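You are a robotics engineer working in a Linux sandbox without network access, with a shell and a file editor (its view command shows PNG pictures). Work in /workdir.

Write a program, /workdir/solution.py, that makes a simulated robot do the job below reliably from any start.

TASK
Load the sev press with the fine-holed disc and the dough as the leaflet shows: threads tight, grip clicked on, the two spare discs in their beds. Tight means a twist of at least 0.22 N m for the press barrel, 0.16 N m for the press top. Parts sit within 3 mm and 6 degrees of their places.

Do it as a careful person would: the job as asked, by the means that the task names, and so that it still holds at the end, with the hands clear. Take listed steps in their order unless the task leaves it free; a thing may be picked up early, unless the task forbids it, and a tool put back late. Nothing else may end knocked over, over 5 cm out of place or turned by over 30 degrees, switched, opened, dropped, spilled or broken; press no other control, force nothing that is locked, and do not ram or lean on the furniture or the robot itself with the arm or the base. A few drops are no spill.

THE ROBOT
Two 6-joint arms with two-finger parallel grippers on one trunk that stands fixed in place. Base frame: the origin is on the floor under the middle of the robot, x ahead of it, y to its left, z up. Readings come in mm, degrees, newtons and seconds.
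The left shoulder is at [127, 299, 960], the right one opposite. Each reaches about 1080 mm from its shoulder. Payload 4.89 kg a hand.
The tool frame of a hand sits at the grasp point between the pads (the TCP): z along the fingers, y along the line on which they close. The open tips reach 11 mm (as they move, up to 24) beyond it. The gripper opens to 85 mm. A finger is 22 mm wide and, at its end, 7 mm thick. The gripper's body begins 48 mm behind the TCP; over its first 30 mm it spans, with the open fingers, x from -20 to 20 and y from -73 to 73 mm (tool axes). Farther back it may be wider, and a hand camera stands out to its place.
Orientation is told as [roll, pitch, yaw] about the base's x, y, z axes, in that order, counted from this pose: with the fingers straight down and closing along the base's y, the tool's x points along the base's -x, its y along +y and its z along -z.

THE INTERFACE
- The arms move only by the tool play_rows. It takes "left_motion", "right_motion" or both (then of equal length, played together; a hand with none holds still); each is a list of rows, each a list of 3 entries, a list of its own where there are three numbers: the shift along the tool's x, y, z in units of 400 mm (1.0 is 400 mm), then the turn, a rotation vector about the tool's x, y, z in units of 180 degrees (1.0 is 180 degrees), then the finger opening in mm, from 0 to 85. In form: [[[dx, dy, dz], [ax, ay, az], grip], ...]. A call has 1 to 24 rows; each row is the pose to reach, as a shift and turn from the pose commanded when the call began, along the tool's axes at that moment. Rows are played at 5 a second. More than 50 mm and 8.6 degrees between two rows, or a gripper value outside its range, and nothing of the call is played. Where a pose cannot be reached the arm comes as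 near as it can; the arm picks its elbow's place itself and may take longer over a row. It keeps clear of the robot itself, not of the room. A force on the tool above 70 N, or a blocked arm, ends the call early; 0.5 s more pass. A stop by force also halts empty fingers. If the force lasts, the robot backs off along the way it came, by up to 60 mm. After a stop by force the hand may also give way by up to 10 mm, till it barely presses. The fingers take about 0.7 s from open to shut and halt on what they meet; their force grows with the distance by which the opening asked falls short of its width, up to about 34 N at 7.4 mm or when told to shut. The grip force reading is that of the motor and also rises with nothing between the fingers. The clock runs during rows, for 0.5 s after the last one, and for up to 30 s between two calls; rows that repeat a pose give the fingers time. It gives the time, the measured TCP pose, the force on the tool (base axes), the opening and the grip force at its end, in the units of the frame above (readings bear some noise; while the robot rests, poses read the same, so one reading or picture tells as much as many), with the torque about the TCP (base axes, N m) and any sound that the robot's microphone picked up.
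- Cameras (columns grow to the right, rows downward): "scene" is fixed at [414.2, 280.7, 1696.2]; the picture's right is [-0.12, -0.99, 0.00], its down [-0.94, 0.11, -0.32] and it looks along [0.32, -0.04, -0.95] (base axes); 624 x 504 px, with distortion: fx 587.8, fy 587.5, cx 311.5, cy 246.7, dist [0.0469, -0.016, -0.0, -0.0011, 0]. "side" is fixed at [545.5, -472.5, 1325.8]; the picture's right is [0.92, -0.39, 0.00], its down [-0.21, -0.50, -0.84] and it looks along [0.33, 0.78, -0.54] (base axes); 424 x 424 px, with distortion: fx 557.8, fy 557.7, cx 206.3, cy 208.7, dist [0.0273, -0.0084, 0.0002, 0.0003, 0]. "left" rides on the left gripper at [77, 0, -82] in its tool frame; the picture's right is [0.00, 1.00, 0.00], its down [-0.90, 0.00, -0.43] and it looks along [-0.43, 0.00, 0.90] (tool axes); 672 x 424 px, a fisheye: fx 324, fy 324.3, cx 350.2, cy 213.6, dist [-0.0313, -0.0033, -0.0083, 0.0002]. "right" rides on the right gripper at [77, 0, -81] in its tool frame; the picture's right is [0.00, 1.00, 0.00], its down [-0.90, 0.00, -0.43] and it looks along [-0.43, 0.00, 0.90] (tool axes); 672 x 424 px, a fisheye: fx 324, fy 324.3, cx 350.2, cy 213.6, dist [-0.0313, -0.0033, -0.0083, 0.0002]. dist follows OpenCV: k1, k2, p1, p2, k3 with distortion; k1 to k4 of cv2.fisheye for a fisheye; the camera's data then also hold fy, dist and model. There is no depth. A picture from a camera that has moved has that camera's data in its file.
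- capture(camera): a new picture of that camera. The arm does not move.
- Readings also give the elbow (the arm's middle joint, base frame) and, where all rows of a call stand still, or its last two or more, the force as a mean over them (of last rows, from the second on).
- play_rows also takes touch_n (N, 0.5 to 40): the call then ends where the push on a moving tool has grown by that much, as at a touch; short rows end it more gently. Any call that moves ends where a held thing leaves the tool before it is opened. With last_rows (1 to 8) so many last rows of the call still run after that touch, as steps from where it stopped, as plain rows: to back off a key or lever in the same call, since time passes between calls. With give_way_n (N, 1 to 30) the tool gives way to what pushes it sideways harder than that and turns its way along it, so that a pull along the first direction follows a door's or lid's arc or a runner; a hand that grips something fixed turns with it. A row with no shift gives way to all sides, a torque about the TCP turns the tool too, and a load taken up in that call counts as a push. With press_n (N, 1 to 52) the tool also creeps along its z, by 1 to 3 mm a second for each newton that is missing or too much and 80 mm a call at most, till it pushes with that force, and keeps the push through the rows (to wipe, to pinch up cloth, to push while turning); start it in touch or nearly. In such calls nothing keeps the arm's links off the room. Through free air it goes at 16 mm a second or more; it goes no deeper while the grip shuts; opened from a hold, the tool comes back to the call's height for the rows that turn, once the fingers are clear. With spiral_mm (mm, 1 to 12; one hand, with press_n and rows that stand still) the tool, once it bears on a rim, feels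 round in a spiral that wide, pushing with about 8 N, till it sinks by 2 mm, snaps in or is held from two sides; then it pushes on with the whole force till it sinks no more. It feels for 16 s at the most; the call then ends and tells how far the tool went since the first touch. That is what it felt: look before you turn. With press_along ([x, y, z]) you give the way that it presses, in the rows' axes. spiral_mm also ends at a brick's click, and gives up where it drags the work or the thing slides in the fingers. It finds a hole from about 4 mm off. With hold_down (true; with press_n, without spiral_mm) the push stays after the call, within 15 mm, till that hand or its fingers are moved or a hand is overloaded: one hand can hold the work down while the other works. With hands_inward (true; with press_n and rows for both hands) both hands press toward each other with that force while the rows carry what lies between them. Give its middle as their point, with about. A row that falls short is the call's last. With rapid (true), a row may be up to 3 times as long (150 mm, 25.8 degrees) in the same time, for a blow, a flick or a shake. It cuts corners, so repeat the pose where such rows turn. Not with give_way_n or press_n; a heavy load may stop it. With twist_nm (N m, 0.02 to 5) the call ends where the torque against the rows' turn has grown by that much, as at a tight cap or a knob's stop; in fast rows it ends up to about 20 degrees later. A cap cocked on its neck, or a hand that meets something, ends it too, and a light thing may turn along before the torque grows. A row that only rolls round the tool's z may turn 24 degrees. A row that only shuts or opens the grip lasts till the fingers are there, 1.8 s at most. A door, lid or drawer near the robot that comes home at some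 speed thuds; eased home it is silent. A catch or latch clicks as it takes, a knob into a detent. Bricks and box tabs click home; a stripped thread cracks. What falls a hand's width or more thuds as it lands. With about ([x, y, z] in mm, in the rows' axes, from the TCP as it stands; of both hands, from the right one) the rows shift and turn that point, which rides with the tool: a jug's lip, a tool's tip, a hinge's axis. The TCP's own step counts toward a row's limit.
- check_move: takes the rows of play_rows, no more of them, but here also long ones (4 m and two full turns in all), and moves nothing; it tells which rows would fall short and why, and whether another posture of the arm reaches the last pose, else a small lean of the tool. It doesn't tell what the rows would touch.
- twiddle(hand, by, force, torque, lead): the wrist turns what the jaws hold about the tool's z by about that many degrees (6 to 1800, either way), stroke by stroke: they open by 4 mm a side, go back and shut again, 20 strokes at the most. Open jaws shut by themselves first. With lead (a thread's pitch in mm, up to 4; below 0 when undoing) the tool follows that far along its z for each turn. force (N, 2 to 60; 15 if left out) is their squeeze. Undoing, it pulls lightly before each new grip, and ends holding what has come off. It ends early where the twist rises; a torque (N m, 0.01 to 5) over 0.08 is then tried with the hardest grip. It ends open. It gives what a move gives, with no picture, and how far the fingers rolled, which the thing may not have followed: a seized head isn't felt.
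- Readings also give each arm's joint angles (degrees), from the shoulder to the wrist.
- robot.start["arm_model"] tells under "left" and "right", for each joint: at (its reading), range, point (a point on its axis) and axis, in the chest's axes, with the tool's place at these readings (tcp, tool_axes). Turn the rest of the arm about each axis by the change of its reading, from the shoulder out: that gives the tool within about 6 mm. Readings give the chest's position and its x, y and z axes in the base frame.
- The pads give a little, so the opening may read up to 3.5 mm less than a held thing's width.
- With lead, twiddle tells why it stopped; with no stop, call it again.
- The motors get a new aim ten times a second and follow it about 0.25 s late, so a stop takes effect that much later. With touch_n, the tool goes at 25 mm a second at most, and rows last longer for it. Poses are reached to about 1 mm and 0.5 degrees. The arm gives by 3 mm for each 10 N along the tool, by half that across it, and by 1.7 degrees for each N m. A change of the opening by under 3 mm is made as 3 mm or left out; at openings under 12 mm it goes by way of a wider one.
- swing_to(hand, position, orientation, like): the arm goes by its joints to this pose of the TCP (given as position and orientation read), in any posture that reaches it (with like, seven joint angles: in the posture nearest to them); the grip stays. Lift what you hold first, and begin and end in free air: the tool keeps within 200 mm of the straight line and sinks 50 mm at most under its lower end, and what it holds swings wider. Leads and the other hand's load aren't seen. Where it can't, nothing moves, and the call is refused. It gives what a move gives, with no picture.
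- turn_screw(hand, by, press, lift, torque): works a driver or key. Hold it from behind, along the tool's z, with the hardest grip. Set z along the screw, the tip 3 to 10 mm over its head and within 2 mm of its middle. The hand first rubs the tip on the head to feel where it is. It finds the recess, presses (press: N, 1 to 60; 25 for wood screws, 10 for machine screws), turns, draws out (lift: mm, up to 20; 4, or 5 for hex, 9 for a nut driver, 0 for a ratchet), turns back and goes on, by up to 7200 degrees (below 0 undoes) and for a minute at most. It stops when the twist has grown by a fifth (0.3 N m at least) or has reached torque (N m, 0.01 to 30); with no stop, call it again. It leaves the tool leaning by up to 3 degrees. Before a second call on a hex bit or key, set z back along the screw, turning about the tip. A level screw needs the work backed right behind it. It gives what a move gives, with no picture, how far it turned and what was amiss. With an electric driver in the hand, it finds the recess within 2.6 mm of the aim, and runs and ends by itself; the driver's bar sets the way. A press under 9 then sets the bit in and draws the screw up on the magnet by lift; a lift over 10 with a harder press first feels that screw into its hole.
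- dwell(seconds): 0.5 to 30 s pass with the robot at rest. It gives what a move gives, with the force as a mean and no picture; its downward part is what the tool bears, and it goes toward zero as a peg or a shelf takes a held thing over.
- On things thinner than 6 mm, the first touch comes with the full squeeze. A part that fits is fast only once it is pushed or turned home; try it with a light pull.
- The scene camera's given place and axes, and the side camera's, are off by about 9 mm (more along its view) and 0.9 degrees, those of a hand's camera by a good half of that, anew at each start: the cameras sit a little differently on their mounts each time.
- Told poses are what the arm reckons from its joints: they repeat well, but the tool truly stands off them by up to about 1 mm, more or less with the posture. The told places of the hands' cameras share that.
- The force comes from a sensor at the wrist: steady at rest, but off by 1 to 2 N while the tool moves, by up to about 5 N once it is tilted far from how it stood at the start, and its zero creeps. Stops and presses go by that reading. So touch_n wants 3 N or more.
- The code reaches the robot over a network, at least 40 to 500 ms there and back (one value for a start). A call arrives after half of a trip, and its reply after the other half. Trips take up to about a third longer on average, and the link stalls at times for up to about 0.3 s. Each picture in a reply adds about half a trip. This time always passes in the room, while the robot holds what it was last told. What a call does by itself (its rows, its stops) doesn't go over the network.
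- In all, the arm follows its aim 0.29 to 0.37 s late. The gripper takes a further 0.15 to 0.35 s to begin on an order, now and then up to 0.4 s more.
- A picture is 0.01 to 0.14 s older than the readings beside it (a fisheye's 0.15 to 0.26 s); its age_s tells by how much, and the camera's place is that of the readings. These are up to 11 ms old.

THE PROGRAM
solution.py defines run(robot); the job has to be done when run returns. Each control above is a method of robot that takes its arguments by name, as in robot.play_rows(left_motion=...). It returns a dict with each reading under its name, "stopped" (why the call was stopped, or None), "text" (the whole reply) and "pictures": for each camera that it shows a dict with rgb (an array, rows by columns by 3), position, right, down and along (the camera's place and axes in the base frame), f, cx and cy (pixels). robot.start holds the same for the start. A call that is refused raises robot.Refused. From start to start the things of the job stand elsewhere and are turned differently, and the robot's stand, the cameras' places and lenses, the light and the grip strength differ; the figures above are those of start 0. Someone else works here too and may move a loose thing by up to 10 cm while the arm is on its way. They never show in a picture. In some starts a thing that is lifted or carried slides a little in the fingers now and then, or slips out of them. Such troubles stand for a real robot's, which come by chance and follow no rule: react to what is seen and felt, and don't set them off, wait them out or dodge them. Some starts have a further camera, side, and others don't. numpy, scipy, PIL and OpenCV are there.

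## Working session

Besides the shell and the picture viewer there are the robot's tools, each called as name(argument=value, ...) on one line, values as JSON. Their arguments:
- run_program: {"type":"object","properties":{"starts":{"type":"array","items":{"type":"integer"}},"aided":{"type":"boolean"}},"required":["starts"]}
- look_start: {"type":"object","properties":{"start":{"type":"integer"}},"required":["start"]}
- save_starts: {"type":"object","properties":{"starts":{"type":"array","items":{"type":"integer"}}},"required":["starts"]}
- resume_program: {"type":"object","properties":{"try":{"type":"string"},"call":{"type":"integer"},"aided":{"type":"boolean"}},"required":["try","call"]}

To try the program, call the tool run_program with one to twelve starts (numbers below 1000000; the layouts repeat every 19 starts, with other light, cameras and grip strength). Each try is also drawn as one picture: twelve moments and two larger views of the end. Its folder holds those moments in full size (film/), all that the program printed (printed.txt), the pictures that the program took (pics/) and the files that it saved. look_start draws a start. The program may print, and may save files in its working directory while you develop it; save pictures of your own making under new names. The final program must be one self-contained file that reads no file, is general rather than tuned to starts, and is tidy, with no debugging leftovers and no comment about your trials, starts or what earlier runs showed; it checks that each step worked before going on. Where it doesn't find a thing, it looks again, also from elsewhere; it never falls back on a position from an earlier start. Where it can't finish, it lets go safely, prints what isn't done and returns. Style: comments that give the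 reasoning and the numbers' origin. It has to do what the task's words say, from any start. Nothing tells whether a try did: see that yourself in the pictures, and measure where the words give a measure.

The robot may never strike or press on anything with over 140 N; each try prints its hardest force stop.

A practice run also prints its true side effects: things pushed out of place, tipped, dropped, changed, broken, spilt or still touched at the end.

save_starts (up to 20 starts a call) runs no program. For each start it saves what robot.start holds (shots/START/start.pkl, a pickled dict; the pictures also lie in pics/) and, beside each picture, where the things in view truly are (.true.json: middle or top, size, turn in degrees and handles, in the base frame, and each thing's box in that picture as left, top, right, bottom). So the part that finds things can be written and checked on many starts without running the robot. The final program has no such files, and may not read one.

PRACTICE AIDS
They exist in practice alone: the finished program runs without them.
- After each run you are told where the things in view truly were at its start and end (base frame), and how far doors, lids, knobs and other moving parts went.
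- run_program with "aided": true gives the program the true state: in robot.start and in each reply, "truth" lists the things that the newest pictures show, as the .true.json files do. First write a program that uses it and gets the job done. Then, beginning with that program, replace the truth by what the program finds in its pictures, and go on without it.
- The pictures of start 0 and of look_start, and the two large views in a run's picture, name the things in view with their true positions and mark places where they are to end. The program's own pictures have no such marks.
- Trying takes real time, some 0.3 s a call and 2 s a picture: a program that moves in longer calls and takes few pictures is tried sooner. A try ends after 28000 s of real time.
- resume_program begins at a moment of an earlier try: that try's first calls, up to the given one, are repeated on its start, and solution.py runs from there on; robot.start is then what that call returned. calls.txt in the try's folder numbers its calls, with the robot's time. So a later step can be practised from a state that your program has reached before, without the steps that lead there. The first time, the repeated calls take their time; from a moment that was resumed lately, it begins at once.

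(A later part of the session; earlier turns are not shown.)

```bash
cd /workdir && cat src/g_work.py
```

```text
# ---------------------------------------------------------------- taking, carrying and fitting

# How a part is held: the jaws' reading, the height on the part's axis that comes between the pads,
# and how far the tips reach past that point.
Hold = namedtuple("Hold", "width height past")
HOLDS = {"ring": Hold(56.3, 14.5, 4),  # by its round neck, clear of the six-sided foot
         "barrel": Hold(49.5, 90, 15),  # any deeper, and its rim would meet the knuckles
         "dough": Hold(37.4, 42, 10),  # 3 mm short of its width; see `pinch`
         "plunger": Hold(12, 84, 12),  # with the rod along the pads' whole length, so that it can't swing
         "top": Hold(57.3, 12, 2.5),  # barely, since the rod comes up through it towards the palm
         "grip": Hold(41.6, 25, 10),
         **{disc.name: Hold(48.8, 1.2, 3.2) for disc in DISCS.values()}}
LYING_HOLDS = {"barrel": Hold(49.5, 66, 8), "dough": Hold(37.4, 33, 7), "plunger": Hold(12, 62, 7),
               "top": Hold(57.3, 7, 8), "grip": Hold(41.6, 25, 8)}
OTHER_LYING_HEIGHTS = {"barrel": (40, 88, 17), "dough": (15, 45), "plunger": (42, 24, 85)}  # for tight spots
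DEEP_TOP_HOLD = Hold(57.3, 8, 5)  # for when there is no rod
Grasp = namedtuple("Grasp", "hold yaw lean flipped aside", defaults=(0, False, 0))  # aside: off the pads' middle

# Place, yaw and lean of the tool for seeing the table's working area from 300 mm above it.
VIEWPOINTS = [((700, 400), 0, 0), ((700, 100), 0, 0), ((870, 130), 0, 10), ((880, 400), 0, 5)]
OTHER_VIEWPOINTS = [((790, 440), -70, -10), ((780, 230), -70, -5), ((760, 100), 70, -5), ((760, 440), 70, 0)]
# Where a part that has caught on a rim is tried next; the seats have about 0.9 mm of play.
FEELING_OFFSETS = np.vstack([circle(1.0, 0, corners=6), circle(2.0, 0, corners=12)])
PITCH = 2.0  # of both threads
LOADED_STAND_CENTRE = (-25, 0, 14)  # the press, in the pocket, weighs nearly as much as the stand
STAND_RECESSES = STAND._replace(solids=[])  # these are sharp, while its outer edges are rounded


def as_grasped(part, pose, grasp):
    """The same part in the same place; end for end if the grasp is flipped, and turned like the hand if
    it is round and stands."""
    if grasp.flipped:
        return end_for_end(part, pose)
    if part.period or is_lying(part, pose):
        return pose
    return Pose(pose.p, pose.tipping @ (tool_axes(grasp.yaw) if pose.tilt > 90 else turn(grasp.yaw * UP)))


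def lying_hold(part):
    if part.name not in LYING_HOLDS:
        raise Trouble(f"the {part.name} cannot be set upright")
    return LYING_HOLDS[part.name]


def jaw_gap(hold):
    """The opening with which the jaws go round a part; more round the soft dough and the thin rod."""
    return hold.width + (14 if hold.width > 40 else 22)


def fingertips_at(point, yaw, lean):
    """The tool's pose that puts the tips of the shut fingers at the point."""
    axes = tool_axes(yaw, lean)
    return Pose(point - tip_reach(0) * axes[:, 2], axes)


class Worker:
    """The left hand's skills."""

    def __init__(self, robot):
        self.hand, self.scene = Hand(robot, "left"), Scene()
        self.loose = [*DISCS.values(), RING, BARREL, DOUGH, PLUNGER, TOP, GRIP]
        self.fitted = [STAND]
        self.held = None  # the part in the hand
        self.in_hand = self.as_taken = None  # its pose in the tool's axes, now and at first
        self.taken_from = None  # where it stood
        self.failed_yaw = {}  # of each part's last grasp that didn't hold
        self.weak_pinches = 0
        self.let_go_at = {}  # where each part was when it last left the hand
        self.overrun = np.zeros(3)  # how far the hand went on after what stopped it

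    # ---- moving and looking

    def load(self):
        return self.in_hand.of(body(self.held)) if self.held else None

    def travel(self, goal):
        hand, start = self.hand, self.hand.pose
        stopped = hand.play(self.scene.route(start, goal, max(hand.width, hand.opening), self.load()))
        way = (hand.pose.p - start.p) * (1, 1, 0)
        self.overrun = unit(way) * min(norm(way), 45 if stopped else 0)  # a stop comes 0.3 s late
        if stopped or norm(hand.pose.p - goal.p) > 8:
            raise Trouble(f"the hand did not arrive ({stopped})")

    def look_from(self, tool, room):
        """A picture with the open hand at that pose, or so much higher that it has this room."""
        if self.scene.clearance(self.hand.pose, 85, self.scene.obstacles()) < 4:
            self.hand.lift(25, step=8)  # the fingers have no room to open down there
        self.hand.opening = 85
        self.travel(self.scene.clear_over(tool, room, 85))
        return self.hand.look()

    def overview(self, viewpoints, height=300.0):
        return [self.look_from(Pose(vec(*place, self.scene.table + height), tool_axes(yaw, lean)), 18)
                for place, yaw, lean in viewpoints]

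    def inspect(self, point, yaws=(-60, 60)):
        """Close views from unlike sides, beginning with the nearest."""
        yaws = sorted(yaws, key=lambda yaw: abs(yaw - self.hand.pose.yaw))
        return [self.look_from(Pose(point + 45 * UP, tool_axes(yaw)), 18) for yaw in yaws]

    def calibrate(self):
        """Fits the stand and the camera's mount together. Views with the hand turned both ways show the
        mount's shift, views from two heights its tilt. The high ones also tell where it is safe to go low.
        Sight hardly tells the table's height from the camera's, so that is felt."""
        self.hand.mount[:6], self.scene = 0, Scene()
        far = self.overview(VIEWPOINTS)
        try:
            stand = find_stand(far)
        except Trouble:
            far = self.overview(OTHER_VIEWPOINTS)
            stand = find_stand(far)
        x, y, _ = stand.p
        views = self.overview([((x, y + 17), 90, 0), ((x - 40, y), 0, 20), ((x, y - 17), -90, 0)], 200)
        stand, match = calibrate_roughly(far + views, stand)
        if match < 0.75:
            raise Trouble("the views of the stand disagree")
        self.scene.table = stand.p[2]
        self.scene.note(STAND, stand)
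        self.scene.update(far, [*self.loose, LEAFLET])
        views += self.inspect(stand.p + (STAND_HEIGHT + 10) * UP, (-90, 0, 90))
        flat_spot = stand.of((np.mean([*BED_X.values()]), 32, STAND_HEIGHT))
        excess = self.feel_top(flat_spot)
        self.hand.lift(25)
        stand, match = fit(far + views, STAND_RECESSES, stand.raised(excess), SLIDE_SPIN, (8, 6, 4, 3, 2, 2), True)
        if match < 0.7 or abs(excess) > 6:
            raise Trouble("the views of the stand disagree")
        self.scene.shift_table(stand.p[2] - self.scene.table)
        self.scene.note(STAND, stand)

    def hide(self, views, parts):
        for view, part in itertools.product(views, parts):
            if part.name in self.scene.poses:
                view.hide(self.scene.points[part.name])

    def find(self, part):
        """The part's pose. If that isn't known, the table is looked over, from other sides too."""
        for viewpoints in (VIEWPOINTS, OTHER_VIEWPOINTS):
            if part.name not in self.scene.poses:
                self.survey(part, self.overview(viewpoints))
        if part.name not in self.scene.poses:
            raise Trouble(f"the {part.name} is not to be seen")
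        return self.scene.poses[part.name]

    def survey(self, part, views):
        """Finds the loose parts anew. This one may have fallen and lie anyhow, so each place where it
        might be gets a close look, till one leaves no doubt."""
        scene = self.scene
        self.check_stand(views)
        spots = [middle(part, scene.poses.pop(part.name))] if part.name in scene.update(views, self.loose) else []
        if part.name in self.let_go_at:
            spots.append(self.let_go_at[part.name])
        self.hide(views, [*self.loose, LEAFLET] + [STAND] * (part is GRIP))  # the stand is reddish too
        spots += [spot for spot in stray_spots(views, part, scene.table) if can_reach(spot)][:3]
        best, looked_at = LEAST_MATCH, []
        for spot in spots:
            if best <= SURE_MATCH and can_reach(spot) and all(norm((spot - other)[:2]) > 25 for other in looked_at):
                looked_at.append(spot)
                match, pose = self.look_closely(part, spot)
                if match > best:
                    best = match
                    scene.claim(part, pose)

    def look_closely(self, part, spot):
        """The best match and pose of the part near a spot."""
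        scene, points = self.scene, self.scene.obstacles([part])
        levels = list(scene.table + vec(0, BOARD_HEIGHT, POST_HEIGHT, STAND_HEIGHT))
        highest = points[norm((points - spot)[:, :2]) < 45, 2].max(initial=levels[-1])
        levels += [highest] * int(highest > levels[-1] + 5)
        views = self.inspect(vec(*spot[:2], highest + body(part)[:, 2].max() + 10), (-80, 0, 80))
        self.hide(views, [other for other in self.loose + self.fitted[1:] if other is not part and not is_disc(other)])
        for match, pose in fallen_poses(views, part, spot, levels):
            if not is_disc(part):
                return match + faintness(part, pose), pose
            read, pose, likeness = max((read_disc(view, pose) for view in views), key=lambda guess: guess[2])
            if read is part and likeness > 0.3:
                return match, pose
        return 0.0, None

    def check_stand(self, views):
        """Sees that the stand is where it was, to within what a single view errs."""
        old = self.scene.poses["stand"]
        self.hide(views, self.fitted[1:])
        pose, match = locate(views, STAND, old)
        if match < 0.5 or norm(pose.p - old.p) > 4 or abs(wrap(pose.yaw - old.yaw)) > 2.5:
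            raise StandMoved("the stand is not where it was")

    def refind_stand(self):
        """Finds the stand from afar, and then closely. What is fitted has gone along with it."""
        views, old = self.overview(VIEWPOINTS), self.scene.poses["stand"]
        guesses = [old, *likely_places(views, STAND, resting(STAND, self.scene.table), 3)]
        pose, match = max((locate(views, STAND, g) for g in guesses if abs(wrap(g.yaw - old.yaw)) < 90),
                          key=lambda found: found[1])
        if match > 0.5:
            self.move_stand(pose)
            views = self.inspect(pose.p + (STAND_HEIGHT + 10) * UP, (-90, 0, 90))
            self.hide(views, self.fitted[1:])
            pose, match = locate(views, STAND, pose)
        if match < LEAST_MATCH:
            raise Trouble("the stand is not to be seen")
        self.move_stand(pose)

    def move_stand(self, pose):
        change = pose @ self.scene.poses["stand"].inverse()
        for part in self.fitted:
            self.scene.note(part, change @ self.scene.poses[part.name])

    # ---- taking a part

    def tool_for(self, part, pose, grasp):
        """The tool's pose for a grasp. Over a lying part the yaw counts from its axis."""
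        hold, lean = grasp.hold, np.radians(grasp.lean)
        point = as_grasped(part, pose, grasp).of((0, 0, hold.height))
        corner = hold.past * np.cos(lean) + 11 * abs(np.sin(lean))  # of a tip, below that point
        if is_lying(part, pose):
            axes = tool_axes(wrap(grasp.yaw + pose.heading), grasp.lean)
        else:
            axes = pose.tipping @ tool_axes(grasp.yaw, grasp.lean)
            point[2] += 0 if is_disc(part) else corner - hold.past
        floor = pose.of(body(part))[:, 2].min() - DISC_HEIGHT * is_disc(part)  # a disc is drawn by its upper face
        if not (is_disc(part) and abs(floor - self.scene.table - POST_HEIGHT) < 0.5):  # a post is narrower
            point[2] = max(point[2], floor + 0.3 + corner)
        return Pose(point - axes @ (grasp.aside, 0, tip_reach(hold.width) - hold.past), axes)

    def plan(self, part, grasps, targets, rise, receivers=()):
        """The least awkward pair of a grasp and one of the (penalty, pose) at which the part may end."""
        pose, opening = self.scene.poses[part.name], jaw_gap(grasps[0].hold)
        round_part, round_target = self.scene.obstacles([part]), self.scene.obstacles([part, *receivers])
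        tools = [self.tool_for(part, pose, grasp) for grasp in grasps]
        # The hand comes straight down, so its jaws have to be nearly level.
        costs = vec(*(self.scene.cost(t, opening, round_part, 45) if abs(t.R[2, 1]) < 0.15 else np.inf for t in tools))
        costs += [4 * abs(grasp.aside) for grasp in grasps]
        if part.name in self.failed_yaw:
            costs += [15 * np.cos(np.radians(tool.yaw - self.failed_yaw[part.name])) ** 2 for tool in tools]
        least, best = np.inf, None
        for index in np.argsort(costs):
            tool_on_part = as_grasped(part, pose, grasps[index]).inverse() @ tools[index]
            for penalty, target in targets:
                if costs[index] + penalty + 8 < least:  # no pose costs less than 8
                    total = costs[index] + penalty + self.scene.cost(target @ tool_on_part, opening, round_target, rise)
                    if total < least:
                        least, best = total, (grasps[index], target)
        if best is None:
            raise NoRoom(part)
        return best

    def confirm(self, part, views):
        """Notes where the part is now, since it may have been moved."""
        pose, match = locate(views, part, self.scene.poses.pop(part.name))
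        if is_disc(part) and pose.tilt < 10:  # a leaning one was read from three sides, and may face away
            read, pose, likeness = read_disc(views[0], pose)
            match *= read is part and likeness > 0.3
        if match + faintness(part, pose) < LEAST_MATCH - 0.1:  # less will do where it is expected
            raise Trouble(f"the {part.name} is not where it was")
        self.scene.note(part, pose)
        return pose

    def take(self, part, grasp):
        hand = self.hand
        hover = self.tool_for(part, self.scene.poses[part.name], grasp)
        pose = self.confirm(part, [self.look_from(hover.at_height(self.scene.points[part.name][:, 2].max() + 42), 8)])
        tool = self.tool_for(part, pose, grasp)
        hand.opening = jaw_gap(grasp.hold)
        hand.move(within_reach(tool.at_height(hand.pose.p[2])), step=2)
        if hand.move(tool.raised(4), step=5, touch_n=5):
            raise Trouble(f"the hand met something over the {part.name}")
        # The tips reach 3 mm farther as they shut on a disc. From a touch they so come to bear on what
        # it lies on with 7 N, which keeps both of them from riding over its thin edge.
        if is_disc(part) and hand.lower_to(tool.p[2] - 4):
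            pose = pose.at_height(hand.pose.p[2] - tip_reach(hand.width)) if pose.tilt < 1 else pose
            tool = tool.at_height(hand.pose.p[2])
        hand.move(tool)
        self.grip(part, grasp.hold)
        self.taken_from = as_grasped(part, pose, grasp)
        in_hand = hand.pose.inverse() @ self.taken_from
< truncated lines 275-287 >
... and abs(hand.width - hold.width) < 3.5 and hand.squeeze > 1
        if not firm:
            self.failed_yaw[part.name] = hand.pose.yaw
            hand.open_to(jaw_gap(hold))
            raise Trouble(f"the jaws did not get hold of the {part.name}")

    def pinch(self, opening):
        """Closes lightly on the dough and tells whether that will bear its weight, which takes 1.4 N. It
        is spoilt when squeezed to under 30 mm, and stalled jaws go up to 7.4 mm past the opening asked.
        So they close farther, a mm at a time, only when grasps from two sides have been too weak."""
        opening -= np.clip(self.weak_pinches - 1, 0, 3)
        for _ in range(3):
            self.hand.open_to(opening + 10)
            self.hand.ease_shut(opening)
            if self.hand.mean_squeeze() > 1.4:
                return True
        self.weak_pinches += 1
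        return False

    def fetch(self, part, seat, rise, hold=None, receivers=None):
        """Takes the part in a way that suits its seat, and carries it to so far above that. Gives the seat,
        turned as the part is."""
        if self.find(part).tilt > 135:
            self.lay_down(part)
            self.scene.poses.pop(part.name)  # it settles on its side in its own way
        if is_lying(part, self.find(part)):
            self.stand_up(part)
        tilt = self.find(part).tilt
        if tilt > 90:
            raise Trouble(f"the {part.name} is upside down")
        # Leaning lengthens the reach by 4 mm a degree. A flat disc is too thin for that.
        leans = (0, -15, 15, -25, 25) if tilt > 25 else (0,) if is_disc(part) else (0, 10, 20, 30)
        grasps = [Grasp(hold or HOLDS[part.name], yaw, lean, aside=aside) for yaw in range(-150, 151, 10)
                  for lean in leans for aside in ((0, -7, 7) if is_disc(part) else (0,))]
        targets = [(0, seat.spun(angle)) for angle in range(0, 360, part.period or 20)]
        grasp, target = self.plan(part, grasps, targets, rise, receivers or self.fitted)
        self.take(part, grasp)
        self.carry(target, rise)
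        # One view can't tell a long slide to within the seats' play. The dough has more play, and dents.
        if part is not DOUGH and norm(self.in_hand.p - self.as_taken.p) > 8:
            raise Trouble(f"the {part.name} has slid in the jaws")
        return target

    def stand_up(self, part, ends=None):
        """Takes a lying part with the hand leaning one way and sets it on end by leaning the other way."""
        grasps = [Grasp(lying_hold(part), yaw, lean, flipped) for yaw in (0, 180)
                  for lean in (-60, -55, -45, -30, 30) for flipped in ends or {False, part.name in ENDS_ALIKE}]
        poses = [upright(self.scene.table * UP, yaw) for yaw in range(0, 360, 30)]
        self.tip_over(part, grasps, self.scene.free_places(part, poses))

    def lay_down(self, part):
        """The first half of turning a part over, since near the table the hand can lean through 90
        degrees only. The part is laid where the grasp for the second half has room too."""
        scene, hold, flipped = self.scene, lying_hold(part), part.name in ENDS_ALIKE
        lying = resting(part, scene.table, 86 if part is TOP else 90)[0]  # the top's boss would tip it back
        others, targets = scene.obstacles([part]), []
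        second = [Grasp(hold, yaw + 180 * flipped, lean, flipped) for yaw, lean in ((180, 30), (0, -50))]
        for penalty, pose in scene.free_places(part, [lying.spun(yaw) for yaw in range(0, 360, 30)]):
            penalty += min(scene.cost(self.tool_for(part, pose, grasp), jaw_gap(hold), others, 45) for grasp in second)
            targets += [(penalty, pose), (penalty, pose @ upright((0, 0, 0), 180))]
        if is_lying(part, scene.poses[part.name]):
            grasps = [Grasp(hold._replace(height=height), yaw, lean) for yaw in (0, 180) for lean in range(-48, 49, 8)
                      for height in (hold.height, *OTHER_LYING_HEIGHTS.get(part.name, ()))]
        else:
            grasps = [Grasp(hold, yaw, lean) for yaw in range(-150, 151, 30) for lean in (-60, -55, -45, 30, 45)]
        self.tip_over(part, grasps, targets)

    def tip_over(self, part, grasps, targets):
        grasp, target = self.plan(part, grasps, targets, 60)
        self.take(part, grasp)
        self.put_down(target)

    def make_room(self, part):
        """Gets a part out of a tight spot. If it lies, an upright hand may still have room to lift it out."""
        try:
            with contextlib.suppress(NoRoom):
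                if is_lying(part, self.scene.poses[part.name]):
                    return self.lay_down(part)
            self.shove(part)
        finally:
            self.scene.poses.pop(part.name, None)

    def plan_shove(self, part):
        """The pose of the shut fingers and the shift that takes the part farthest from the things round it."""
        scene = self.scene
        centre, points, others = middle(part, scene.poses[part.name]), scene.points[part.name], scene.obstacles([part])
        floor = points[:, 2].min()
        walls, best = cKDTree(others[others[:, 2] > floor + 3, :2]), (-np.inf, None, None)
        for way, distance, yaw in itertools.product(circle(1, 0, corners=24), (20, 35, 50), range(-90, 91, 30)):
            room = walls.query(np.linspace(centre, centre + distance * way, 6)[:, :2])[0]
            behind = -12 if is_disc(part) else ((centre - points) @ way).max() + 16
            tool = fingertips_at(np.minimum(centre, (np.inf, np.inf, floor + 18)) - behind * way, yaw, 0)
            shift = (distance + 6 * (behind > 0)) * way  # with the gap from the fingers to the part
            if room.min() > room[0] - 2 and room[-1] > best[0] and scene.inland(centre + distance * way) > 12:
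                worth = room[-1] - max(scene.cost(t, 0, others, 40) for t in (tool, tool.shifted(shift))) / 10
                best = max(best, (worth, tool, shift), key=lambda choice: choice[0])
        if best[1] is None:
            raise Trouble(f"the {part.name} cannot be freed")
        return best[1:]

    def shove(self, part):
        """Slides a part into the open: a disc by pressing on its face, anything else from behind."""
        hand, (tool, shift) = self.hand, self.plan_shove(part)
        self.travel(self.scene.clear_over(tool.raised(40), 17, hand.width))
        hand.open_to(0)
        if is_disc(part):
            hand.lower_to(tool.p[2] - 10, step=3)
            hand.play([hand.aim] * 4, press_n=4)
            hand.move(hand.aim.shifted(shift), step=2.5, press_n=4)
        elif not hand.lower_to(tool.p[2], step=3):
            hand.move(hand.aim.shifted(shift), step=2.5, touch_n=5)
        hand.lift(40)

    # ---- with a part in the hand

    def holding(self):
        hand = self.hand
        if self.held is DOUGH:
            return hand.squeeze > 0.7 or hand.mean_squeeze() > 0.5
        return self.held and hand.squeeze > 1 and hand.width > hand.opening + 3

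    def tool_at(self, target):
        """The tool's pose that puts the held part at the target."""
        return target @ self.in_hand.inverse()

    def check_hold(self):
        """Feels that the part is still held and looks how. Gives the view, without the part."""
        hand, part = self.hand, self.held
        if not self.holding():
            raise Trouble(f"the {part.name} has slipped out")
        view = hand.look()
        self.in_hand = slid_to(view, SQUEEZED_DOUGH if part is DOUGH else part, hand.pose, self.in_hand)
        view.hide((hand.pose @ self.in_hand).of(body(part)))
        return view

    def carry(self, target, height):
        """Brings the held part to so far above the target. It stays low till it is a hand's span from
        there: from a height, a part that slips out would bounce off the table."""
        hand, goal = self.hand, within_reach(self.tool_at(target.raised(height)))
        way = (goal.p - hand.pose.p) * (1, 1, 0)
        if goal.p[2] > hand.pose.p[2] + 80 and norm(way) > 150:
            near = goal.shifted(-110 * unit(way)).at_height(hand.pose.p[2] + 10)
            self.travel(self.scene.clear_over(near, 17, hand.width, self.load()))
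        self.travel(goal)
        view = self.check_hold()
        if over_stand(self.scene.poses["stand"], target.p):
            self.check_stand([view])

    def insert(self, target, depth):
        """Lowers the held part into a seat of that depth, and gives how far above its target it ends.
        Where it catches on the rim, it is lifted and tried a little aside: rubbing would drag the light
        stand along."""
        hand = self.hand
        spins = (0, 3.5, -3.5) if self.held.period else (0,)  # the jaws may have turned it as they shut
        for count, trial in enumerate([*map(target.spun, spins), *map(target.shifted, FEELING_OFFSETS)]):
            tool = self.tool_at(trial)
            hand.settle(tool.raised(depth + 3), self.in_hand.p)
            if self.holding():
                hand.lower_to(tool.p[2] - (3 if self.held is DOUGH else 5))
            short = hand.pose.p[2] - tool.p[2]
            # No part slides up in the jaws. Where sight says so, it may have erred along its rays.
            doubt = max(0, (trial @ self.as_taken.inverse()).p[2] - tool.p[2])
            if short - doubt < depth / 2 and self.holding():
                return short
            hand.lift(3)
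            if count % 6 == 0 or not self.holding():
                self.check_hold()
        raise Trouble(f"the {self.held.name} does not go in")

    def put_down(self, target):
        """The hand takes the pose that was planned, even if the part has slid since: no other is known to
        have room. A part that is set down a little askew settles by itself."""
        hand, part = self.hand, self.held
        self.carry(target @ self.as_taken.inverse() @ self.in_hand, 22)
        left_to_go = hand.pose.of(self.load())[:, 2].min() - target.of(body(part))[:, 2].min()
        tool = hand.aim.raised(-left_to_go)
        if not hand.move(tool.raised(7), step=5, touch_n=5):
            # The lightly held dough slides in the jaws sooner than it is felt.
            hand.lower_to(tool.p[2] - (2 if part is DOUGH else 6))
        if not (hand.stopped or part is DOUGH) or not self.holding():
            raise Trouble(f"the {part.name} was not set down")
        self.scene.note(part, target.shifted((hand.pose.of(self.in_hand.p) - target.p) * (1, 1, 0)))
        self.release()

    def release(self, by=14.0):
        self.let_go_at[self.held.name] = middle(self.held, self.hand.pose @ self.in_hand) - self.overrun
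        self.hand.open_to(self.hand.width + by)
        self.held = None

    def let_go(self):
        """After trouble: puts what is still held back where it stood, or failing that, right below."""
        if self.holding():
            with contextlib.suppress(Trouble):
                self.put_down(self.taken_from)
        if self.holding():
            self.hand.lower_to(self.scene.table, step=3)
        if self.held:
            self.release()

    # ---- turning and pushing

    def screw_on(self, part, torque):
        """Turns a part that rests on its thread clockwise till it is tight."""
        hand, hold = self.hand, HOLDS[part.name]
        tool = self.tool_for(part, self.scene.poses[part.name], Grasp(hold, 150))
        hand.opening = jaw_gap(hold)
        self.travel(within_reach(tool.at_height(hand.pose.p[2])))
        if hand.move(tool.raised(3), step=5, touch_n=5):
            raise Trouble(f"the hand met something over the {part.name}")
        for _ in range(8):  # three turns seat it, and it may take one more to catch the thread
            hand.settle(tool)
            self.grip(part, hold)
            height = hand.pose.p[2]
            # The thread runs at 0.04 N m; a regrip alone changes the reading by up to 0.1.
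            seated = hand.move(hand.aim.spun(-250), sweep=6, press_n=5, twist_nm=0.14)
            tool = tool.raised(-np.clip(height - hand.pose.p[2], 0, PITCH * 250 / 360))
            tight = seated and self.tighten(torque)
            hand.open_to(jaw_gap(hold))
            hand.lift(3)  # takes back the push
            if tight:
                return
        raise Trouble(f"the {part.name} does not tighten")

    def tighten(self, torque):
        """Turns on in small steps and reads the torque at rest. It climbs slowly over the last 25
        degrees of a thread, then by 0.1 N m a degree."""
        hand = self.hand
        end = max(hand.pose.yaw - 70, -155)
        while hand.torque[2] < torque and hand.pose.yaw > end:
            angle = -4 if hand.torque[2] < 0.18 else -1.5
            hand.play([hand.aim.spun(angle / 2)] + [hand.aim.spun(angle)] * 2)
        return hand.torque[2] >= torque

    def feel_top(self, point):
        """Sets the shut fingertips on what should end at this point. Gives how much higher they meet it;
        they search from 40 mm above to 18 below."""
        hand = self.hand
        tools = [fingertips_at(point, 0, lean) for lean in (0, 3, 6, 10)]
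        tool = next((t for t in tools if stretch(t.raised(10)) < FULL_STRETCH), tools[-1])
        self.travel(within_reach(tool.raised(40)))
        hand.open_to(0)
        if not hand.move(tool.raised(6), step=5, touch_n=3):
            hand.lower_to(tool.p[2] - 18)
        return hand.pose.p[2] - tool.p[2]

    def push_stand(self, shift):
        """Slides the stand along one of its axes with the shut fingers. They push towards its centre of
        weight, so that it hardly turns."""
        hand, scene, stand = self.hand, self.scene, self.scene.poses["stand"]
        inward = max([*np.eye(3)[:2], *-np.eye(3)[:2]], key=lambda axis: stand.R @ axis @ shift)
        way = stand.R @ inward
        shift = way * (way @ shift)
        face = stand.of(np.where(inward, -inward * (STAND_LENGTH, STAND_WIDTH, 0) / 2, LOADED_STAND_CENTRE))
        tools = [fingertips_at(face - 24 * way, yaw, lean)
                 for yaw in range(-150, 151, 15) for lean in range(-30, 31, 15)]
        near, far = scene.obstacles() - 10 * way, scene.obstacles(self.fitted) - shift
        costs = [scene.cost(tool, 0, np.vstack([near, far]), 40) for tool in tools]
        if min(costs) == np.inf:
            raise Trouble("there is no room to push the stand")
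        tool = tools[np.argmin(costs)]
        self.travel(within_reach(tool.at_height(hand.pose.p[2])))
        hand.open_to(0)
        self.travel(tool.raised(30))
        if hand.lower_to(tool.p[2], force=5, step=4) or not hand.move(tool.shifted(25 * way), step=2, touch_n=3):
            raise Trouble("the fingers did not come to the stand's side")
        hand.move(hand.aim.shifted(shift + 6 * way), step=2.5)  # the arm gives 6 mm before the stand slides
        self.move_stand(stand.shifted(shift))
        hand.move(hand.aim.shifted(-15 * way), step=4)
        self.travel(within_reach(hand.pose.at_height(stand.p[2] + 260)))
        self.refind_stand()
```

```bash
cd /workdir && cat src/h_job.py
```

```text
# ---------------------------------------------------------------- the job

# Heights above the ring's underside. Each thread first bears 6 mm (three turns) short of its seat.
THREAD_TRAVEL = 6.0
TOP_SKIRT, GRIP_SOCKET = 11.0, 12.5  # how far each goes over what it is put on
BARREL_SEAT = LIP_HEIGHT + DISC_HEIGHT
BARREL_RIM = BARREL_SEAT + BARREL_HEIGHT
PLUNGER_SEAT = BARREL_SEAT + DOUGH_HEIGHT
PLUNGER_LEFT_AT = PLUNGER_SEAT + 12  # clear of the dough, even if the rod has slid in the jaws
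ROD_TIP = PLUNGER_SEAT + PLUNGER_HEIGHT
TOP_SEAT, GRIP_SEAT = BARREL_RIM - TOP_SKIRT, ROD_TIP - GRIP_SOCKET
ROD_HOLD = TOP_SEAT + TOP_HEIGHT + 16  # where a 22 mm finger fits between top and grip
# Twice what counts as tight (0.22 and 0.16 N m), since the reading includes friction elsewhere.
BARREL_TORQUE, TOP_TORQUE = 0.5, 0.38

# `felt`: only the action can tell that it worked, by a torque or a click; the check then adds to that.
Step = namedtuple("Step", "name action check felt", defaults=(False,))


class Job(Worker):
    """The leaflet's steps. Each has an action, and a check that looks or feels whether it worked."""

    def __init__(self, robot):
        super().__init__(robot)
        self.right = Hand(robot, "right")
        self.barrel_end = None  # the one that points up, if that is known
        self.stand_home = None

    def in_stand(self, x, depth):
        return self.scene.poses["stand"] @ upright((x, 0, STAND_HEIGHT - depth))

    def in_press(self, height):
        return self.scene.poses["ring"].raised(height)

    def disc_seat(self, kind):
        """The disc's pose in its seat, and the height of the rim round it."""
        if kind in BED_X:
            return self.in_stand(BED_X[kind], BED_DEPTH), self.in_stand(0, 0).p[2]
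        return self.in_press(LIP_HEIGHT), self.in_press(RING_HEIGHT).p[2]

    # ---- checks

    def seat_views(self, part, seat):
        self.scene.points["seat"] = seat.of(surface(part))
        views = self.inspect(seat.p + body(part)[:, 2].max() * UP)
        del self.scene.points["seat"]
        return views

    def accept(self, part, pose):
        if part in self.loose:
            self.loose.remove(part)
            self.fitted.append(part)
        self.scene.note(part, pose)

    def check_seat(self, part, seat, buried=0.0, slack=2.2):
        """Sees that the part is at its seat's height, and takes the press's axis from it."""
        views, shape = self.seat_views(part, seat), above(part, buried)
        pose, match = fit(views, shape, next(search(views, shape, [seat], 3 + slack, ways=np.eye(3))), SHIFT)
        if match < 0.5 or abs(pose.p[2] - seat.p[2]) > slack:
            self.check_stand(views)
            raise Trouble(f"the {part.name} is not in its place")
        self.accept(part, pose.at_height(seat.p[2]))
        self.scene.note(RING, pose.at_height(self.scene.poses["ring"].p[2]))

    def check_disc(self, kind):
        """Feels that the disc lies flat in its seat. The bare seat is 2.4 mm lower; a disc that rides on
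        the rim is as much higher at its middle, and is nudged in."""
        disc, (seat, rim) = DISCS[kind], self.disc_seat(kind)
        self.check_stand([self.look_from(Pose(seat.p + 75 * UP, tool_axes(0)), 10)])
        excess = self.feel_top(seat.p + DISC_HEIGHT * UP)
        if excess > 1.6:
            # Jaws just over the rim meet only the edge that rides on it, so they may shut 3 mm too far.
            self.centre(seat.at_height(rim + 0.3).p, 46)
            excess = self.feel_top(seat.p + DISC_HEIGHT * UP)
        self.hand.lift(25, step=8)
        if not -1.3 <= excess <= 1.6:
            raise Trouble(f"the {disc.name} is not in its place")
        self.accept(disc, seat)
        if disc.period:
            self.align_disc(disc, seat)

    def dough_is_down(self):
        """Looks down the bore for the dough's upper end. The hand is beside it, which needs no more reach."""
        seat, axes = self.in_press(BARREL_SEAT), tool_axes(90)
        self.scene.points["seat"] = self.in_press(BARREL_RIM - 30).of(surface(DOUGH))  # it might have stuck
        view = self.look_from(Pose(self.in_press(BARREL_RIM + 45).p - CAMERA_PLACE[0] * axes[:, 0], axes), 10)
        del self.scene.points["seat"]
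        _, match = locate([view], Part("dough's end", [circle(19.5, DOUGH_HEIGHT - 1)]), seat, 3)
        return match > 0.45  # the empty bore matches about 0.3

    def check_dough(self):
        if not (self.dough_is_down() or (self.unwedge_dough() and self.dough_is_down())):
            raise Trouble("the dough is not in its place")
        self.accept(DOUGH, self.in_press(BARREL_SEAT))

    def feel_plunger(self):
        """Sets the fingertips on the rod's tip, and gives how far the plunger is short of the dough."""
        return self.feel_top(self.in_press(PLUNGER_LEFT_AT + PLUNGER_HEIGHT).p) + PLUNGER_LEFT_AT - PLUNGER_SEAT

    def check_plunger(self):
        """Feels that the piston is 10 mm or more down the bore. If it sits askew there, the next push rights it."""
        short = self.feel_plunger()
        self.hand.lift(25, step=8)
        if not -3.5 < short < BARREL_RIM - PLUNGER_SEAT - 10:
            raise Trouble("the plunger is not in its place")
        self.accept(PLUNGER, self.in_press(PLUNGER_SEAT + short))

    # ---- actions

    def lay_disc(self, kind):
        """The jaws don't fit in a seat with the disc, so they stop over the rim and let it down from
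        there. They open no wider than the seat, and so guide it."""
        hand, (seat, rim) = self.hand, self.disc_seat(kind)
        target = self.fetch(DISCS[kind], seat.at_height(rim + 2), 22)
        tool = self.tool_at(target)
        tool = tool.raised(rim - tips_height(tool, hand.width))
        hand.move(tool.raised(5), step=5)
        hand.settle(tool.raised(1), self.in_hand.p, within=0.45)
        self.release(3.2)
        hand.lift(10)

    def centre(self, point, width):
        """Nudges something towards the point: the jaws shut to this width along two ways, with their
        tips at the point's height."""
        hand = self.hand
        for yaw in (-45, 45):
            tool = Pose(point + tip_reach(width) * UP, tool_axes(yaw))
            self.travel(tool.raised(25))
            hand.open_to(width + 29)
            if not hand.move(tool, step=3, touch_n=3):
                hand.open_to(width)
                hand.open_to(width + 10)

    def align_disc(self, disc, seat):
        """Turns a disc, with the fingertips on its face, till it lies like the pattern drawn in its bed."""
        hand = self.hand
        for _ in range(3):
            view = self.look_from(Pose(seat.p + 50 * UP, tool_axes(0)), 10)
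            read, pose, _ = read_disc(view, locate([view], disc, seat, 2)[0])
            error = wrap(pose.yaw - seat.yaw, disc.period)
            if read is not disc or abs(error) < 3.5:
                return
            tool = Pose(seat.p + (DISC_HEIGHT + tip_reach(25)) * UP, tool_axes(0))
            hand.open_to(25)  # as far out on the face as the tips fit
            hand.settle(tool.raised(4))
            hand.lower_to(tool.p[2] - 3)
            hand.play([hand.aim] * 4, press_n=5)
            hand.move(hand.aim.spun(-error), sweep=2, press_n=5)
            hand.lift(25)

    def seat_ring(self):
        self.insert(self.fetch(RING, self.in_stand(POCKET_X, POCKET_DEPTH), 28), POCKET_DEPTH)
        self.release(10)

    def try_top_on_barrel(self):
        """Tries the top on the standing barrel, without turning it, and puts it back. On the barrel's
        upper end its thread bears; on the other end it sinks on."""
        barrel = self.confirm(BARREL, self.inspect(self.scene.poses["barrel"].p + BARREL_HEIGHT * UP))
        bearing = barrel.raised(BARREL_HEIGHT - TOP_SKIRT + THREAD_TRAVEL)
        short = self.insert(self.fetch(TOP, bearing, 22, DEEP_TOP_HOLD, [BARREL]), TOP_SKIRT - THREAD_TRAVEL)
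        self.hand.lift(28, step=3)
        self.put_down(self.taken_from)
        # A slide in the jaws could pass for the thread's height. It shows in where the hand has ended.
        if abs(self.hand.pose.of(self.as_taken.p)[2] - self.taken_from.p[2]) > 2:
            raise Trouble("the top has slid in the jaws")
        self.barrel_end = "upper" if short > -3.5 else "lower"  # unhindered, the hand goes 5 mm on

    def set_barrel(self):
        """The barrel's ends look alike and both fit the ring, but only one takes the top."""
        self.find(TOP)
        if is_lying(BARREL, self.find(BARREL)):
            self.barrel_end = None
            self.stand_up(BARREL)
        if not self.barrel_end:
            self.try_top_on_barrel()
        if self.barrel_end == "lower":
            self.barrel_end = None
            self.lay_down(BARREL)
            self.stand_up(BARREL, [True])
            self.barrel_end = "upper"
        bearing = BARREL_SEAT + THREAD_TRAVEL
        self.insert(self.fetch(BARREL, self.in_press(bearing), 25), RING_HEIGHT - bearing)
        self.release()

    def load_dough(self):
        # The rim would wedge the tips shut on the dough, so they stop 4 mm above it.
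        depth = HOLDS["dough"].height - HOLDS["dough"].past - 7
        target = self.fetch(DOUGH, self.in_press(BARREL_RIM - depth), depth + 20)
        extra = self.in_press(BARREL_RIM + 7).p[2] - tips_height(self.tool_at(target), self.hand.width)
        self.insert(target.raised(extra), depth - extra)
        self.release()

    def unwedge_dough(self):
        """Tells whether the dough sticks at a slant in the barrel's mouth. If so, the jaws shut to the
        bore's width along that slant, which rights it without squeezing it."""
        hand, mouth = self.hand, self.in_press(BARREL_RIM)
        pose, match = wedged_in(self.seat_views(DOUGH, mouth), DOUGH, mouth.p)
        offset = middle(DOUGH, pose) - mouth.p
        if match < LEAST_MATCH or is_lying(DOUGH, pose) or norm(offset[:2]) > 20:
            return False
        tool = Pose(mouth.p + (max(offset[2], 3) + 2 + tip_reach(44)) * UP, tool_axes(wrap(pose.heading + 90, 180)))
        round_it = tool.shifted(offset * (1, 1, 0))
        self.travel(within_reach(round_it.at_height(hand.pose.p[2])))
        if not hand.move(round_it, step=3, touch_n=3):
            hand.move(tool, step=2)
            hand.open_to(44)
            hand.open_to(60)
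        hand.lift(45)
        return True

    def set_plunger(self):
        """Two mm down the bore it becomes a push fit, of about 10 N."""
        target = self.fetch(PLUNGER, self.in_press(BARREL_RIM - 2), 22)
        self.insert(target, 3)
        self.hand.push_to(self.tool_at(target).p[2] + 2 - BARREL_RIM + PLUNGER_LEFT_AT, 25)
        self.release(28)

    def push_plunger(self):
        short = self.feel_plunger()
        if short > 2:
            self.hand.push_to(self.hand.pose.p[2] - short, 25)
        else:  # it is down already, but may stand askew
            self.centre(self.in_press(ROD_TIP - 12).p, HOLDS["plunger"].width)

    def set_top(self):
        to_tip = ROD_TIP - TOP_SEAT - THREAD_TRAVEL
        target = self.fetch(TOP, self.in_press(TOP_SEAT + THREAD_TRAVEL), to_tip + 16)
        self.insert(target.raised(to_tip - TOP_SKIRT - 10), 10)
        self.hand.lower_to(self.tool_at(target).p[2] + 9, step=4)
        self.insert(target, TOP_SKIRT - THREAD_TRAVEL)
        self.release()

    def set_grip(self):
        self.hand.snapped = False
        self.insert(self.fetch(GRIP, self.in_press(GRIP_SEAT), GRIP_SOCKET + 16), GRIP_SOCKET)
        self.release()

    def bring_stand_into_reach(self):
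        """If the rod is beyond the right arm's reach, slides the stand nearer by the shortest free way."""
        stand, rod = self.scene.poses["stand"], self.in_press(ROD_HOLD).p
        if right_hand_on(rod):
            return
        self.stand_home = self.stand_home or stand
        others = self.scene.obstacles(self.fitted)
        others = others[~over_stand(stand, others, 5)]
        for distance, way in itertools.product(range(8, 120, 4), [*stand.R.T[:2], *-stand.R.T[:2]]):
            if right_hand_on(rod + (distance - 6) * way) and not over_stand(stand, others - distance * way).any():
                self.push_stand(distance * way)
                return self.check_seat(GRIP, self.in_press(GRIP_SEAT))
        raise Trouble("the right hand cannot reach the rod")

    def return_stand(self):
        way_back = self.stand_home.p - self.scene.poses["stand"].p if self.stand_home else np.zeros(3)
        if norm(way_back) > 8:
            self.push_stand(way_back)
            self.check_seat(GRIP, self.in_press(GRIP_SEAT - 1))

    def click_grip(self):
        """The click takes more force than the plunger's fit and the dough bear, so the right hand holds
        the rod against it."""
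        left, right = self.hand, self.right
        if left.snapped:
            return
        self.bring_stand_into_reach()
        tool = right_hand_on(self.in_press(ROD_HOLD).p)
        if not tool:
            raise Trouble("the right hand cannot reach the rod")
        before, rest = tool.shifted(-70 * tool.R[:, 2]), right.aim
        self.feel_top(self.in_press(GRIP_SEAT + GRIP_HEIGHT).p)
        lowest = left.pose.p[2] - 7  # the plunger springs back by 5 mm, no more
        right.opening = 40
        try:
            if right.move(before, step=30, sweep=6) or right.move(tool, step=4, touch_n=8):
                raise Trouble("the right hand met something")
            right.open_to(0)
            if abs(right.width - HOLDS["plunger"].width) > 3:
                raise Trouble("the right hand missed the rod")
            while not left.snapped and left.pose.p[2] > lowest and left.force[2] < 50:
                self.squeeze_between_hands(2.3)
            self.squeeze_between_hands(-left.force[2])
        finally:
            right.open_to(40)
            left.lift(30)
            right.move(before, step=8)
            right.move(rest, step=30, sweep=6)
        if not left.snapped:
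            raise Trouble("the grip does not click")

    def squeeze_between_hands(self, force):
        """Adds this force, the left hand down and the right up. An arm gives 0.65 mm a newton along its
        tool and 0.24 across it, so the rod stays where it is."""
        left, right, shares = self.hand, self.right, force * vec(0.4, 0.8, 1, 1)
        reply = left.robot.play_rows(left_motion=left.rows([left.aim.raised(-0.65 * share) for share in shares]),
                                     right_motion=right.rows([right.aim.raised(0.24 * share) for share in shares]))
        left.read(reply)
        right.read(reply)

    # ---- the order

    def steps(self):
        def disc(kind):
            return lambda: self.lay_disc(kind), lambda: self.check_disc(kind)

        def at(part, height, **options):
            return lambda: self.check_seat(part, self.in_press(height), **options)

        return [
            Step("finding the stand", self.calibrate, lambda: None, True),
            Step("star disc into its bed", *disc("star")),
            Step("slotted disc into its bed", *disc("slotted")),
            Step("ring into the stand", self.seat_ring,
                 lambda: self.check_seat(RING, self.in_stand(POCKET_X, POCKET_DEPTH), POCKET_DEPTH)),
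            Step("fine-holed disc into the ring", *disc("fine-holed")),
            Step("barrel into the ring", self.set_barrel, at(BARREL, BARREL_SEAT + THREAD_TRAVEL, buried=7)),
            Step("barrel screwed tight", lambda: self.screw_on(BARREL, BARREL_TORQUE),
                 at(BARREL, BARREL_SEAT, buried=13), True),
            Step("dough into the barrel", self.load_dough, self.check_dough),
            Step("plunger into the barrel", self.set_plunger, self.check_plunger),
            Step("plunger down onto the dough", self.push_plunger, at(PLUNGER, PLUNGER_SEAT, buried=6, slack=3.5)),
            Step("top over the rod", self.set_top, at(TOP, TOP_SEAT + THREAD_TRAVEL)),
            Step("top screwed tight", lambda: self.screw_on(TOP, TOP_TORQUE), at(TOP, TOP_SEAT), True),
            Step("grip onto the rod", self.set_grip, at(GRIP, GRIP_SEAT)),
            Step("grip clicked on", self.click_grip, at(GRIP, GRIP_SEAT - 1), True),
            Step("stand back in its place", self.return_stand, lambda: None, True)]

    def goes_well(self, name, deed):
        try:
            deed()
        except (Trouble, self.hand.robot.Refused) as trouble:
            print(f"{name}: {trouble}")
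            self.let_go()
            if isinstance(trouble, StandMoved):
                self.goes_well(name, self.refind_stand)
            if isinstance(trouble, NoRoom):
                self.goes_well(name, functools.partial(self.make_room, trouble.part))
            return False
        return True

    def attempt(self, step):
        """Up to eight tries. The check follows trouble too: a part may have slipped into its very seat."""
        for _ in range(8):
            if (self.goes_well(step.name, step.action) or not step.felt) and self.goes_well(step.name, step.check):
                return True
        return False


def run(robot):
    job = Job(robot)
    job.right.move(Pose(vec(480, -330, 1080), tool_axes(0)), step=40)  # beside its shoulder, out of the way
    steps = job.steps()
    while steps and job.attempt(steps[0]):
        steps.pop(0)
    with contextlib.suppress(Trouble):
        job.travel(Pose(vec(600, 400, job.scene.table + 300), tool_axes(0)))
    print("Not done: " + "; ".join(step.name for step in steps) if steps else "The sev press is loaded.")
```

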